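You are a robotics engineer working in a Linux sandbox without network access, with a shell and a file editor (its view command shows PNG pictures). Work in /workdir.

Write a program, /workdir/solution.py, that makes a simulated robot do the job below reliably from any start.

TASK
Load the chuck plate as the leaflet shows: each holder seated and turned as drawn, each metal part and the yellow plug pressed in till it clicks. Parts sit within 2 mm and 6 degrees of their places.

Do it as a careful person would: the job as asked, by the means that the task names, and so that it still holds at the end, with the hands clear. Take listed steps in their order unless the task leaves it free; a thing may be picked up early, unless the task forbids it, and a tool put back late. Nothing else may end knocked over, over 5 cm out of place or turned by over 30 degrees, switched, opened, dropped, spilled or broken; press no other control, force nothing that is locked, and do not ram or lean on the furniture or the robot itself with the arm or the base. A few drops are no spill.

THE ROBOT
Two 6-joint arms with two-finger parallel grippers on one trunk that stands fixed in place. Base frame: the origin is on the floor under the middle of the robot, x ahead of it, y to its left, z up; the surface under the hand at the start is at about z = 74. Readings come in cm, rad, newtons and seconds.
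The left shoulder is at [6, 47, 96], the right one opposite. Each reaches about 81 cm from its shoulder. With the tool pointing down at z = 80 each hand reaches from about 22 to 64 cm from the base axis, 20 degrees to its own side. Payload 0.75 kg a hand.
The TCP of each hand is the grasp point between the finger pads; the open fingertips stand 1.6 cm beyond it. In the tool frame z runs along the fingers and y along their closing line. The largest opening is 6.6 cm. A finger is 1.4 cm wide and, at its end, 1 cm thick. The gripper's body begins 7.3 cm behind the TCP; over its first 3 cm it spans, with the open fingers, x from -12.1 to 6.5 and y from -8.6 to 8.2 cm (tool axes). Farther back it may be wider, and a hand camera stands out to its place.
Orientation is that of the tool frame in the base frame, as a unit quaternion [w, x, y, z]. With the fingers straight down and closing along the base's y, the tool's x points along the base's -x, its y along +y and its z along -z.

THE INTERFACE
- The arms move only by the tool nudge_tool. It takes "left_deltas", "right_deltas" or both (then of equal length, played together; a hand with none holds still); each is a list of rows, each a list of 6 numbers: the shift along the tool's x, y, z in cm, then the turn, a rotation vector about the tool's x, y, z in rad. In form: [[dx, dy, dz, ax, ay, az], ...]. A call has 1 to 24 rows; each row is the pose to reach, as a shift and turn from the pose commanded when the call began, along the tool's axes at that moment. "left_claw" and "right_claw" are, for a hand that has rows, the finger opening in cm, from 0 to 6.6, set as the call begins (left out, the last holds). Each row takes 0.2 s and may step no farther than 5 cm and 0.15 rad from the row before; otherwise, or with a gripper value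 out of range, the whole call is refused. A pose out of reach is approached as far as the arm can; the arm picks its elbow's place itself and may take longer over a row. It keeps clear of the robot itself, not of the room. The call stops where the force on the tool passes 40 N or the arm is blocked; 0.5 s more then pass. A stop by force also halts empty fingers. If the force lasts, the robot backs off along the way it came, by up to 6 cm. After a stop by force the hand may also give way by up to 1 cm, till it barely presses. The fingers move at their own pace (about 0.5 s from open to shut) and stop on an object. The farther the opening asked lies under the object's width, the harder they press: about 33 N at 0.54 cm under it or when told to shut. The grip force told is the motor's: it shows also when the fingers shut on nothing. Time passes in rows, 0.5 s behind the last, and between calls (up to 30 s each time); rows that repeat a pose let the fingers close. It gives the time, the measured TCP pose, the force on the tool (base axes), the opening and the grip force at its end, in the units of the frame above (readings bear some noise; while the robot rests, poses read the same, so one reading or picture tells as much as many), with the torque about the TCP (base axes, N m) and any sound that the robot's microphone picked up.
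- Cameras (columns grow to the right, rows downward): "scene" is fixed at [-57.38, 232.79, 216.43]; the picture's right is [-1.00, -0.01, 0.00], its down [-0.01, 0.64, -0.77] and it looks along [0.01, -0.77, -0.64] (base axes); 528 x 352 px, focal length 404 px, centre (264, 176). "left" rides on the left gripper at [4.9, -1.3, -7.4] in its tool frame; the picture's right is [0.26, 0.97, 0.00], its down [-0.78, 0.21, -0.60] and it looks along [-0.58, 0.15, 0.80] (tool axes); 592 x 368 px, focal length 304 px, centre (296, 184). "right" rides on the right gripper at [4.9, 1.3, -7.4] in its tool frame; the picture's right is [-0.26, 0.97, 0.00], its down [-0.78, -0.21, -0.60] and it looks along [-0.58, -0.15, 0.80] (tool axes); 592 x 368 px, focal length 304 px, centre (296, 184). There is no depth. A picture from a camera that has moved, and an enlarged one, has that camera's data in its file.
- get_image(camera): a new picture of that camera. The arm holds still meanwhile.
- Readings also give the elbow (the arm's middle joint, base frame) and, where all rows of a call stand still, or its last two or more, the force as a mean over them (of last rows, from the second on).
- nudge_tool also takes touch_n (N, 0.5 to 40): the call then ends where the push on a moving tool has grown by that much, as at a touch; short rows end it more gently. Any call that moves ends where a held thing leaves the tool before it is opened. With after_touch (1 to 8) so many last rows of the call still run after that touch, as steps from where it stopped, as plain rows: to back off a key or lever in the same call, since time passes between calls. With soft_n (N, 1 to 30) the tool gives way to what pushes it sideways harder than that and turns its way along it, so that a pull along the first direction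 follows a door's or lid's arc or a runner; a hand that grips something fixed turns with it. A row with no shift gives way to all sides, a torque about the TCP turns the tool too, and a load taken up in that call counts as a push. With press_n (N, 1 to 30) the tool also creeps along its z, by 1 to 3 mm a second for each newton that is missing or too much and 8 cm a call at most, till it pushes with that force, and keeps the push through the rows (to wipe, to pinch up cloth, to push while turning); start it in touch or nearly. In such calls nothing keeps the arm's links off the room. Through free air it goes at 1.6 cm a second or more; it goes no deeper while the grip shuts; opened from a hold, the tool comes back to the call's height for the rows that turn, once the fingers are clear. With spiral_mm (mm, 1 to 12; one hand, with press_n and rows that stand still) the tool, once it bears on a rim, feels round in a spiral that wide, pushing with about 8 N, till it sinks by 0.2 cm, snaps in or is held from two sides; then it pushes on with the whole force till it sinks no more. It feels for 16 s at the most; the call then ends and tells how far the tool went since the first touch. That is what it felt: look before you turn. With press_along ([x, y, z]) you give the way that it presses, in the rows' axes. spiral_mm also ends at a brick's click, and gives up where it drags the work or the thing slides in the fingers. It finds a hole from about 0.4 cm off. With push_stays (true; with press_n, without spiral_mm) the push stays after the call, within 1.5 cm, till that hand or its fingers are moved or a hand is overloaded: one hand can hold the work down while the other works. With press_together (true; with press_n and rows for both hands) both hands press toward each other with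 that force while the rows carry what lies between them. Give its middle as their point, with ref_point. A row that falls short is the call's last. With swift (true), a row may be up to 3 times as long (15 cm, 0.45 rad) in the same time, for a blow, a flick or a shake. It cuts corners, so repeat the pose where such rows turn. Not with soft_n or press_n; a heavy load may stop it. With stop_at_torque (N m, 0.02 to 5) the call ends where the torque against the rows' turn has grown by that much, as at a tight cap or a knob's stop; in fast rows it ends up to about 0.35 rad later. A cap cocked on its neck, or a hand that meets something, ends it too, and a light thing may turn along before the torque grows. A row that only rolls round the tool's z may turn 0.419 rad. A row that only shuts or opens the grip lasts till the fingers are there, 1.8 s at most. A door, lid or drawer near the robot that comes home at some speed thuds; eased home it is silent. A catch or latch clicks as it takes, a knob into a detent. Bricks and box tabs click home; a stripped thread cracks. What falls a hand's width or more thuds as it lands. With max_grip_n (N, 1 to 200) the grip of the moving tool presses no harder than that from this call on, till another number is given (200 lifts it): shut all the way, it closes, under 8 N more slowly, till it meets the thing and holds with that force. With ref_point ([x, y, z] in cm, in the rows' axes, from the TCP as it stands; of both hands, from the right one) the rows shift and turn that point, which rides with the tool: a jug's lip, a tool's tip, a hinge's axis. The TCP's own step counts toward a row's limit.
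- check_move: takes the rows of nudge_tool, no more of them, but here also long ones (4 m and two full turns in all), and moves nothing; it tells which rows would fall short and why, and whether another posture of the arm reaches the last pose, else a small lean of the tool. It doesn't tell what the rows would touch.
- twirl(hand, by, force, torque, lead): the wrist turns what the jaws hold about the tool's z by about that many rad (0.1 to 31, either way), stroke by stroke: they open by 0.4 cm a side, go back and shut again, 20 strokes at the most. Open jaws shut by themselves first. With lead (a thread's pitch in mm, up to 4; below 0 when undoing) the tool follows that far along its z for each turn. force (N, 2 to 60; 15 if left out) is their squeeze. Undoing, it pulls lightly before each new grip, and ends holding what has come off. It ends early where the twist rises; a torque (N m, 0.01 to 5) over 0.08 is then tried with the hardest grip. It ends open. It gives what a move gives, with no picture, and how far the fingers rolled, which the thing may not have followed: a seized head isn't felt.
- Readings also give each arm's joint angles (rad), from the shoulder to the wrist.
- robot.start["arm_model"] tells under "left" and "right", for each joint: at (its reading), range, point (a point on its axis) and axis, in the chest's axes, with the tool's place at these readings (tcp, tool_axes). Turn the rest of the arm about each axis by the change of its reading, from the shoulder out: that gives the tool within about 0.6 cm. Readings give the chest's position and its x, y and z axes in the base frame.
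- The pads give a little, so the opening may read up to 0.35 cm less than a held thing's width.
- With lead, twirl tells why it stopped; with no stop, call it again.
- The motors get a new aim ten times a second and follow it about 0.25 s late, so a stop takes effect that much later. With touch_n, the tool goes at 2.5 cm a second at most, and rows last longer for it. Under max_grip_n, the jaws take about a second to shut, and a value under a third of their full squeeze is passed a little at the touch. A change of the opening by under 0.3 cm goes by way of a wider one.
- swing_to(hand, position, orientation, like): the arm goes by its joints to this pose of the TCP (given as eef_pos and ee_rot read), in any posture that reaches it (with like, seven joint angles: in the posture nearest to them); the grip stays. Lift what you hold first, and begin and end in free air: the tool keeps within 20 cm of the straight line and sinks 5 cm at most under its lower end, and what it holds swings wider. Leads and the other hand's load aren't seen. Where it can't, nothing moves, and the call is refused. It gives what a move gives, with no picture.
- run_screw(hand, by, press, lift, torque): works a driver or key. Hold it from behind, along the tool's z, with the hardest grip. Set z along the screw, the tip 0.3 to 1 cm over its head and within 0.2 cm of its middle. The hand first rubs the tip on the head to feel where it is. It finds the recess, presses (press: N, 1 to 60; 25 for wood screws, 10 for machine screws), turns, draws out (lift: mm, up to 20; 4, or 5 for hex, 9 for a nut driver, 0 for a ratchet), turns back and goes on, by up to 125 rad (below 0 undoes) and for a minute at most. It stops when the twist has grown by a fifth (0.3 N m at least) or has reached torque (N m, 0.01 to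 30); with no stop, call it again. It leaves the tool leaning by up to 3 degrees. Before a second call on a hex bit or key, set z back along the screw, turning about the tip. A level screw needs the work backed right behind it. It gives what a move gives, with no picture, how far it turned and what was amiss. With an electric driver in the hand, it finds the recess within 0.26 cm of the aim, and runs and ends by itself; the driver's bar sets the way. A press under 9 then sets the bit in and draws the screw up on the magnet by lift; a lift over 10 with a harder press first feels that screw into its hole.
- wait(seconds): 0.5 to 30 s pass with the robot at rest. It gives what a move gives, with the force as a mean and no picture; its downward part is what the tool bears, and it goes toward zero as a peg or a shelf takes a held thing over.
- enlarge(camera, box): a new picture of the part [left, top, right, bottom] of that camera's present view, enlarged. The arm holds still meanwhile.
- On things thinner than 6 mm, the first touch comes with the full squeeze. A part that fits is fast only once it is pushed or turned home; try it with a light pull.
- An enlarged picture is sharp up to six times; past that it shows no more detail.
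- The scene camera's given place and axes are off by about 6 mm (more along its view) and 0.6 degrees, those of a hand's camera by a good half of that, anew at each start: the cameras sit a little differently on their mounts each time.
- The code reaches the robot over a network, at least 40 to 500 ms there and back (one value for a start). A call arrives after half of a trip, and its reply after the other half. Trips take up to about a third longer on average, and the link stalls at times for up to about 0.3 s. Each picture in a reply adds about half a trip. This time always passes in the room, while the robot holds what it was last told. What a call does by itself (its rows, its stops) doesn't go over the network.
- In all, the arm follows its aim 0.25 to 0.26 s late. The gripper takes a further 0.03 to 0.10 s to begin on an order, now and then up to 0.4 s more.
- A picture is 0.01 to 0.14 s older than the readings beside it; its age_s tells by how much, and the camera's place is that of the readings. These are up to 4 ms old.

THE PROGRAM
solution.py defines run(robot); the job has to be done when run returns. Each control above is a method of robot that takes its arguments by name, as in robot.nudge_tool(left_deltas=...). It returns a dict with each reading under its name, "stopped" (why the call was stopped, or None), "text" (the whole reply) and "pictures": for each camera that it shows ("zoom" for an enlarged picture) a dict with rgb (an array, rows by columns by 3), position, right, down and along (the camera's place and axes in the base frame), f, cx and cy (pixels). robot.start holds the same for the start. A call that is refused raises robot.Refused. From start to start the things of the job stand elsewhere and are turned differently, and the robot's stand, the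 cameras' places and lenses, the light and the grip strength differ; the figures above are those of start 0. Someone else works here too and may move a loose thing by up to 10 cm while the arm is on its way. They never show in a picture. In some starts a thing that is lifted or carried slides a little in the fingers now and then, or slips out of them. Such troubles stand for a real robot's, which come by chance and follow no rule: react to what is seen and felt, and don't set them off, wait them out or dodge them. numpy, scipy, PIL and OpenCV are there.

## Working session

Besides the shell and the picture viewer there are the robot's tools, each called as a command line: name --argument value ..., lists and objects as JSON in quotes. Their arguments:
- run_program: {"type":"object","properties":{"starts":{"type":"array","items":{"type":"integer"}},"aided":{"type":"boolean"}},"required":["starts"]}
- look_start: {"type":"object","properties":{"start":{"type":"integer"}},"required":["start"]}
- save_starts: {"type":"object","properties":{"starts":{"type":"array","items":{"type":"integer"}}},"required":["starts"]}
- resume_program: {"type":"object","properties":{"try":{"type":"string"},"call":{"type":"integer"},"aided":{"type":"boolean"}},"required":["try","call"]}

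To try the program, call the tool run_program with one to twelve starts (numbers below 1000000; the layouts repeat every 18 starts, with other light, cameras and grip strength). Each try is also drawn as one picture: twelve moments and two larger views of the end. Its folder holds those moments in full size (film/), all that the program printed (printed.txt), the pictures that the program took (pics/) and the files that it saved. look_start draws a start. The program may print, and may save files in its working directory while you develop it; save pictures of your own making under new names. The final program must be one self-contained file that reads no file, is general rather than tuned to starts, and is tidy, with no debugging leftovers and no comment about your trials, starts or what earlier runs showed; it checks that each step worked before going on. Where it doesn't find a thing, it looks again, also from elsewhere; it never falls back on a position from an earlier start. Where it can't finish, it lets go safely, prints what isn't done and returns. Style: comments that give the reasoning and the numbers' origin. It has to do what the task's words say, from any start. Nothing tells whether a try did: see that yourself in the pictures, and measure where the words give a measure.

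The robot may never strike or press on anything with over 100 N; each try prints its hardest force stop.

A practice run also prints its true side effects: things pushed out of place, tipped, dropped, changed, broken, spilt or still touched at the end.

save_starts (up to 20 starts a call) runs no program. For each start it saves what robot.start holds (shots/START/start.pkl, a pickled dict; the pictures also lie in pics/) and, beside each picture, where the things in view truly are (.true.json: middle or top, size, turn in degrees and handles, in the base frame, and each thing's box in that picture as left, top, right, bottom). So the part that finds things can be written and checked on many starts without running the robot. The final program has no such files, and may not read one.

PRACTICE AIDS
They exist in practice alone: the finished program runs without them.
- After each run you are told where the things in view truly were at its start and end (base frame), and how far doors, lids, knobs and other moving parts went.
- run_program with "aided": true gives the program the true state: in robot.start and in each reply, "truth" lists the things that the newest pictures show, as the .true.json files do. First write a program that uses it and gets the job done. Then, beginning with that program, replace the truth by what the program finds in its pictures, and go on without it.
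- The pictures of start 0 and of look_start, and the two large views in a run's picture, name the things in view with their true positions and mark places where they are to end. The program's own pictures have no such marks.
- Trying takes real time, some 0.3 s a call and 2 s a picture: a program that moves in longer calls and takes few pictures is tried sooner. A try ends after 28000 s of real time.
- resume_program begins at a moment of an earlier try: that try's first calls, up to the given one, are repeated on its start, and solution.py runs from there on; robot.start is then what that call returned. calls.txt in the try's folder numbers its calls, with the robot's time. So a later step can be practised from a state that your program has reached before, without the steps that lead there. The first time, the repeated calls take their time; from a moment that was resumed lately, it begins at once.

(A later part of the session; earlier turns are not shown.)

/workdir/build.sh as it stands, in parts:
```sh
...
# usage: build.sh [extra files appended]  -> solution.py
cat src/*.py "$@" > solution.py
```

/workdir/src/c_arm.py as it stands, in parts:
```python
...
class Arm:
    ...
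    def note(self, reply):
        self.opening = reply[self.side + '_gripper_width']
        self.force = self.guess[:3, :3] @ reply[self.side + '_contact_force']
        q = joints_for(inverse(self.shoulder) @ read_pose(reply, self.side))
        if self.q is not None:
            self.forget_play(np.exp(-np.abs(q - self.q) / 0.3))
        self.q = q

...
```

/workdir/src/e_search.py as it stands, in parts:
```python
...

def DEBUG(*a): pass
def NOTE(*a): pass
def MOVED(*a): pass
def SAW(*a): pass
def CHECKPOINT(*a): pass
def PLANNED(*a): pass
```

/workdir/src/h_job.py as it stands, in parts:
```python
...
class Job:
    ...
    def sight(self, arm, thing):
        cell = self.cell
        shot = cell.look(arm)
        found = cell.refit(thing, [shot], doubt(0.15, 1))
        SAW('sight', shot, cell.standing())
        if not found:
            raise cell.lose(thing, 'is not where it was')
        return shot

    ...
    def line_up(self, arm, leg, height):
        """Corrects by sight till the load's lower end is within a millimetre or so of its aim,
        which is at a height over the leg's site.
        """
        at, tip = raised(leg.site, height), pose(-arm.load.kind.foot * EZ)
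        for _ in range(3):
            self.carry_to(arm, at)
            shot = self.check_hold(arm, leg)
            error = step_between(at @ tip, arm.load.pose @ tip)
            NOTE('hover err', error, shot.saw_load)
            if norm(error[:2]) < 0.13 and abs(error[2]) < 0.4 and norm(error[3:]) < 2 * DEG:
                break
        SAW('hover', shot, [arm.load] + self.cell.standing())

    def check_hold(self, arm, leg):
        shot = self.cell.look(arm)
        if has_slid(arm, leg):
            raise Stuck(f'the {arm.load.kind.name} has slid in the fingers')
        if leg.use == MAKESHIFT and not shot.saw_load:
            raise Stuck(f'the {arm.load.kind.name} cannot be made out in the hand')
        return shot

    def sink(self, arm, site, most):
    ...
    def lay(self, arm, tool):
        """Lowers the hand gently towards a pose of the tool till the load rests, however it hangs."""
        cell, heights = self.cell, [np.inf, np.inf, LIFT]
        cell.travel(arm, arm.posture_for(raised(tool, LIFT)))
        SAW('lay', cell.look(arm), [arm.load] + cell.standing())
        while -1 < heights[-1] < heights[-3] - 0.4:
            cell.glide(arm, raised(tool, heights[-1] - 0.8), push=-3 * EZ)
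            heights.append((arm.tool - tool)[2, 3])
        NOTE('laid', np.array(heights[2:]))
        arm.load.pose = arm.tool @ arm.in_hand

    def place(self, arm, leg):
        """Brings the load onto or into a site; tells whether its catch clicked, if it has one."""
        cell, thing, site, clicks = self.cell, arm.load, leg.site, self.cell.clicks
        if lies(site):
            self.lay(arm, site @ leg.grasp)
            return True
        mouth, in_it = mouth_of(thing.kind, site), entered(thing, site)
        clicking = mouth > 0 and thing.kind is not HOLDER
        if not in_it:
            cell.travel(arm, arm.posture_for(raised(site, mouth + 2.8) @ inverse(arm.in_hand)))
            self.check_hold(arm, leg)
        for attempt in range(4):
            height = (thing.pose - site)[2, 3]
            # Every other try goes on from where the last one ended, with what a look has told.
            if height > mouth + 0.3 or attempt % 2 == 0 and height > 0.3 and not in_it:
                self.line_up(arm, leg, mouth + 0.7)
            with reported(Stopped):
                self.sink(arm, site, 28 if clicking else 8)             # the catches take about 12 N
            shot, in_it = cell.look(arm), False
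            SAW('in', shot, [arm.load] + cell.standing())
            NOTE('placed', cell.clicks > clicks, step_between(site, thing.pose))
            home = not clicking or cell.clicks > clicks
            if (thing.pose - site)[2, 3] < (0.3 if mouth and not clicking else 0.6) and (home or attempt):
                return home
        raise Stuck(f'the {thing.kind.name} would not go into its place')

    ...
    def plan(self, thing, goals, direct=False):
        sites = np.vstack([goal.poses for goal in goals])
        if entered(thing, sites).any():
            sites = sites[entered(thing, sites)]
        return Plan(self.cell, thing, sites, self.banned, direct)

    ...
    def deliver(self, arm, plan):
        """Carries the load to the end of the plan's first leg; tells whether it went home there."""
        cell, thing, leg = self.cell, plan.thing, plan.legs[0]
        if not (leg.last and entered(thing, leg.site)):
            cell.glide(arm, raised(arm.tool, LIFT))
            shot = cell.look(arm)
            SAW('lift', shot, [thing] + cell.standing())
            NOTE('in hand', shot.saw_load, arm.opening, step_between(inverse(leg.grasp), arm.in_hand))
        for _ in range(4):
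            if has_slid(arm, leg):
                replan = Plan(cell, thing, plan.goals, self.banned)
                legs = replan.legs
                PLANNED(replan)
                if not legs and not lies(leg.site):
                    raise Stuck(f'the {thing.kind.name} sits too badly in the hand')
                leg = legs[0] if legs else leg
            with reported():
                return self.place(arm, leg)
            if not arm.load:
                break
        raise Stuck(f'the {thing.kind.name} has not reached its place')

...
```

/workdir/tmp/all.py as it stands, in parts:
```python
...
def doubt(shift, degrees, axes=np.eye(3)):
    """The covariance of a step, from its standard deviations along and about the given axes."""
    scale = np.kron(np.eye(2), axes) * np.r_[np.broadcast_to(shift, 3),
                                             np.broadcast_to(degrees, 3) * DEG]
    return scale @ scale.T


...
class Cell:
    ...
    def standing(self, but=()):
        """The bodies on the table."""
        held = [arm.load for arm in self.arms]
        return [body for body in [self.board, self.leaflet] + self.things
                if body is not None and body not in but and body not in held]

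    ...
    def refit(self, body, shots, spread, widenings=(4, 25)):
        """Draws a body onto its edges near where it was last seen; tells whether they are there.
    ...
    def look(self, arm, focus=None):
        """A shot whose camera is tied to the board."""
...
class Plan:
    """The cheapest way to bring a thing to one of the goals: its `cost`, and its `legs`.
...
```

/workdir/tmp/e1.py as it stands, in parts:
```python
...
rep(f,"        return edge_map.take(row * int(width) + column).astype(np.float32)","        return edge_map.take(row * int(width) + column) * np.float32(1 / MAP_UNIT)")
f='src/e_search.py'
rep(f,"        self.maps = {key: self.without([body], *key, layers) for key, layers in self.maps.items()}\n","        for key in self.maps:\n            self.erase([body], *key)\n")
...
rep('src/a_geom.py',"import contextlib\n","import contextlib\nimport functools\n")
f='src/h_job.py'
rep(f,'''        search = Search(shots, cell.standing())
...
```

```bash
cd /workdir; cp -r src tmp/src_bak6; cp dev/log.py tmp/log_bak6.py; cat > tmp/e2.py <<'E'
import re,glob
def rep(f,a,b):
    s=open(f).read(); assert s.count(a)==1,(f,a,s.count(a)); open(f,'w').write(s.replace(a,b))
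f='src/h_job.py'
rep(f,"        SAW('lay', cell.look(arm), [arm.load] + cell.standing())\n","        cell.look(arm)\n")
rep(f,'''                replan = Plan(cell, thing, plan.goals, self.banned)
                legs = replan.legs
''','''                legs = Plan(cell, thing, plan.goals, self.banned).legs
''')
rep(f,"            shot = self.check_hold(arm, leg)\n","            self.check_hold(arm, leg)\n")
rep(f,"cannot be made out in the hand')\n        return shot\n","cannot be made out in the hand')\n")
rep(f,"            shot, in_it = cell.look(arm), False\n","            cell.look(arm)\n            in_it = False\n")
rep(f,"            shot = cell.look(arm)\n            SAW('lift'","            cell.look(arm)\n            SAW('lift'")
rep(f,'''        found = cell.refit(thing, [shot], doubt(0.15, 1))
        SAW('sight', shot, cell.standing())
        if not found:
''','''        if not cell.refit(thing, [shot], doubt(0.15, 1)):
''')
rep('src/c_arm.py',"        self.force = self.guess[:3, :3] @ reply[self.side + '_contact_force']\n","")
s=open('src/e_search.py').read(); open('src/e_search.py','w').write(s[:s.index('def DEBUG')])
for f in glob.glob('src/*.py'):
    s=open(f).read()
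    s=re.sub(r'(?m)^ *(NOTE|MOVED|SAW|DEBUG|CHECKPOINT|PLANNED)\(.*\n','',s)
    open(f,'w').write(s.strip('\n')+'\n'+('' if 'h_job' in f else '\n\n'))
E
python tmp/e2.py; grep -n "NOTE\|SAW\|DEBUG\|PLANNED\|CHECKP" src/*.py; awk 'length>100{print FILENAME":"FNR": "$0}' src/*.py; python -m pyflakes --version; python -m pycodestyle --version
```

```text
src/b_shapes.py:101:             gaps[some] = np.minimum(gaps[some], (planes[:, :3] @ columns[:, some] + planes[:, 3:]).max(0))
src/b_shapes.py:244: SLIT_PITCH = 0.885                                            # of the rows in the block's upper half
src/c_arm.py:170:         self.spread = np.outer(keep, keep) * self.spread + np.diag(1 - keep ** 2) * self.PLAY_SIZE ** 2
src/c_arm.py:214:         """How far, in rad, each posture is from the nearest limit; below 0 beyond it or out of reach."""
src/d_vision.py:203:     steps, information = RANDOM.multivariate_normal(np.zeros(6), covariance, count), inverse(covariance)
src/e_search.py:39:             least[some] = np.minimum(least[some], solids.gaps(back[:3, :3] @ columns[:, some] + back[:3, 3:], within))
src/e_search.py:67:             seen, tangents = carry(T, body.shape.points[some]), body.shape.tangents[some] @ T[:3, :3].T
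src/e_search.py:89:             covered = shot.covers(places + 8 * EZ, self.screens, -20) | shot.covers(places + 2 * EZ, self.screens)
src/e_search.py:188:             groups = [in_holder(kind, body.pose[None]) for body in self.known if body.kind is HOLDER]
src/e_search.py:194:         """Finds as many as it can of the wanted things, a list of kinds: first at rest, then leaning."""
src/e_search.py:239:     picture = [picture for picture in shot.pictures if picture.holds(picture.project(seen)).all()][-1]
src/e_search.py:240:     values = cv2.remap(picture.tone(), picture.project(seen).astype(np.float32), None, cv2.INTER_LINEAR)
src/f_cell.py:110:         """Runs along a dense path of postures, by `pace` cm a row at most; each call eases in and out.
src/f_cell.py:151:         points = np.clip(np.vstack(points), np.min([low, start, goal], 0), np.max([high, start, goal], 0))
src/f_cell.py:178:         costs = 1 + lengths + np.maximum.outer(tight, tight) + np.where(rising, np.maximum.outer(heavy, heavy), 0)
src/f_cell.py:211:         """Moves the tool along straight lines.  In touch, they go on from where the last one aimed."""
src/f_cell.py:237:             reply = self.robot.enlarge(camera=arm.side, box=np.r_[corner, corner + size].round().tolist())
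src/f_cell.py:250:             shape.tangents[some] @ np.swapaxes(poses[:, :3, :3], 1, 2), np.zeros((1, 3))).mean((1, 2))
src/f_cell.py:262:                 shot.pose = home_in(lambda cameras, tolerance: merit(expected @ inverse(cameras), tolerance),
src/f_cell.py:343:                  & (first_met(np.zeros(3), seen.reshape(-1, 3), fingers, 0.3) >= 1).reshape(seen.shape[:2]))
src/f_cell.py:376:             shifts = np.array(list(itertools.product(np.arange(25, 56.0), np.arange(-35, 36.0), [0])))
src/g_plan.py:26:     """The points raised to the plate's top, so that the board they stand on counts as no obstacle."""
src/g_plan.py:34:     if floor > 0.5 or np.abs(thing.pose[2, :3]).max() < 0.99 or thing.kind is HOLDER and thing.pose[2, 2] > 0.5:
src/g_plan.py:36:     steps = grid(np.arange(-12, 7, 1.5), np.arange(-24, 25, 3), [0], [0], [0], np.arange(-90, 91, 15) * DEG)
src/g_plan.py:56:     tips = about(EX, np.copysign(np.pi / 2, thing.pose[2, 1])), about(EY, np.copysign(np.pi / 2, -thing.pose[2, 0]))
src/g_plan.py:57:     turns = np.vstack([spins @ tip for tip in tips if kind is not PLUG] + [spins] * (kind is not HOLDER))
src/g_plan.py:61:     sites = sites[within(points, BOARD_X, BOARD_Y) & (gaps(clear_of_board(points), obstacles, 1.5) >= 1.5)]
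src/g_plan.py:78:     return np.hstack([empty, stepped(tools[:, None], shares * step_between(tools, whence)[:, None])])
src/g_plan.py:97:     costs[some] = ((lean / (40 * DEG)) ** 2 + 2 * np.exp(-spare[some] / 0.12) + 0.5 * heavy + feigned
src/g_plan.py:119:         self.corners = np.vstack([carry(body.pose, body.shape.corners) for body in others or [cell.board]])
src/g_plan.py:121:             self.risks[1:][gaps(carry(raised(goals, height), self.kind.skin), loose) < -0.25] = np.inf
src/g_plan.py:143:         self.grasps, self.drawbacks = np.vstack([self.grasps, grasps]), np.r_[self.drawbacks, drawbacks]
src/g_plan.py:144:         self.uses, self.widths = np.r_[self.uses, [use] * len(grasps)], np.r_[self.widths, [width] * len(grasps)]
src/g_plan.py:147:         """The cost of an arm's grasps for what is near the hand; `tools` lists each one's stations."""
src/g_plan.py:152:             usable &= (other is not arm) | (norm(step_between(tools[:, 0], T) * [1, 1, 1, 3, 3, 3]) > 1.5)
src/g_plan.py:176:         hand = np.vstack([PALM_SKIN] + [carry(T, FINGER_SKIN) for T in finger_frames(opening_for(width))])
src/g_plan.py:179:         samples, scales, tried = RANDOM.uniform(-1, 1, (6000, 7)), np.array([3, 3, 3, 3, 3, 1, 0]), []
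src/g_plan.py:182:             skews = np.insert(28 * DEG * samples[:, 3:5] / norm(samples[:, 3:5]).clip(1)[:, None], 1, 0, 1)
src/g_plan.py:189:             depths = ((np.abs(np.where(upward > 0, high, low) - places) + RIM) / (np.abs(upward) + 1e-4)).min(1)
src/g_plan.py:195:             grazing = BARRED * np.exp(-gaps(carry(grasps[some], hand), [(thing.shape.solids, pose())]) / 0.12)
src/g_plan.py:196:             costs = costs[some] + grazing + self.crowding(number, stations(tools[some])[:, :2], np.full(len(some), width))
src/g_plan.py:201:             samples = (RANDOM.choice(best, 300) + RANDOM.normal(0, spread, (300, 7)) * scales).clip(-1, 1)
src/g_plan.py:218:             tools = stations(self.sites[sites[some]] @ chosen, self.sites[0] @ chosen if dragging else None)
src/g_plan.py:219:             keys = [(number, dragging, width, *T.round(2).flat) for T, width in zip(tools[:, 0], widths)]
src/g_plan.py:223:                 self.known.update(zip([keys[k] for k in new], np.where(costs < BARRED, costs, np.inf)))
src/g_plan.py:238:             table[usable] = strain(arm, tools[usable], self.kind.weight * (self.uses[columns] != DRAG),
src/g_plan.py:241:         moves = np.c_[0.06 * norm((self.sites - self.sites[0])[:, :3, 3]), 1 - self.sites[:, 2, :3] @ self.sites[0, 2, :3]]
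src/g_plan.py:274:             through = self.costs + np.minimum(to_site[:, None] + from_grasp, from_site[:, None] + to_grasp)
src/h_job.py:46:     return (thing.kind is not HOLDER) & (norm(steps[..., :3]) < 1.3) & (norm(steps[..., 3:]) < 16 * DEG)
src/h_job.py:136:             if (self.missing() or cell.leaflet is None) and (reach > 50 or cell.lost_at is not None):
src/h_job.py:182:         arm.held = inverse(arm.eye) @ between_pads(thing.kind, inverse(arm.tool) @ thing.pose, leg.width)
src/h_job.py:234:         """Lowers the hand gently towards a pose of the tool till the load rests, however it hangs."""
src/h_job.py:260:                 self.sink(arm, site, 28 if clicking else 8)             # the catches take about 12 N
src/h_job.py:264:             if (thing.pose - site)[2, 3] < (0.3 if mouth and not clicking else 0.6) and (home or attempt):
src/h_job.py:298:             if 0 < norm((other.pose - thing.pose)[:3, 3]) < 14 and other not in self.fitted.values():
src/h_job.py:304:                     aside = Plan(cell, other, sites[norm((sites - thing.pose)[:, :3, 3]) > 20], self.banned)
src/h_job.py:310:         """A plan for a thing of the leaflet's earliest step that can still be worked on; or None."""
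src/h_job.py:312:             goals = [goal for goal in step if goal not in self.fitted and self.setbacks[goal.kind] < 9
src/h_job.py:331:                 plan = self.with_room_made(self.plan(thing, [goal for goal in goals if goal.kind is thing.kind]))
src/h_job.py:358:         self.reached = {goal for goal in self.reached if goal in self.fitted or goal.kind is not thing.kind}
src/h_job.py:417:         undone = [f'the {goal.kind.name} at chuck {goal.chuck}' for step in STEPS for goal in step if goal not in self.fitted]
python3.13: No module named pyflakes
python3.13: No module named pycodestyle
```

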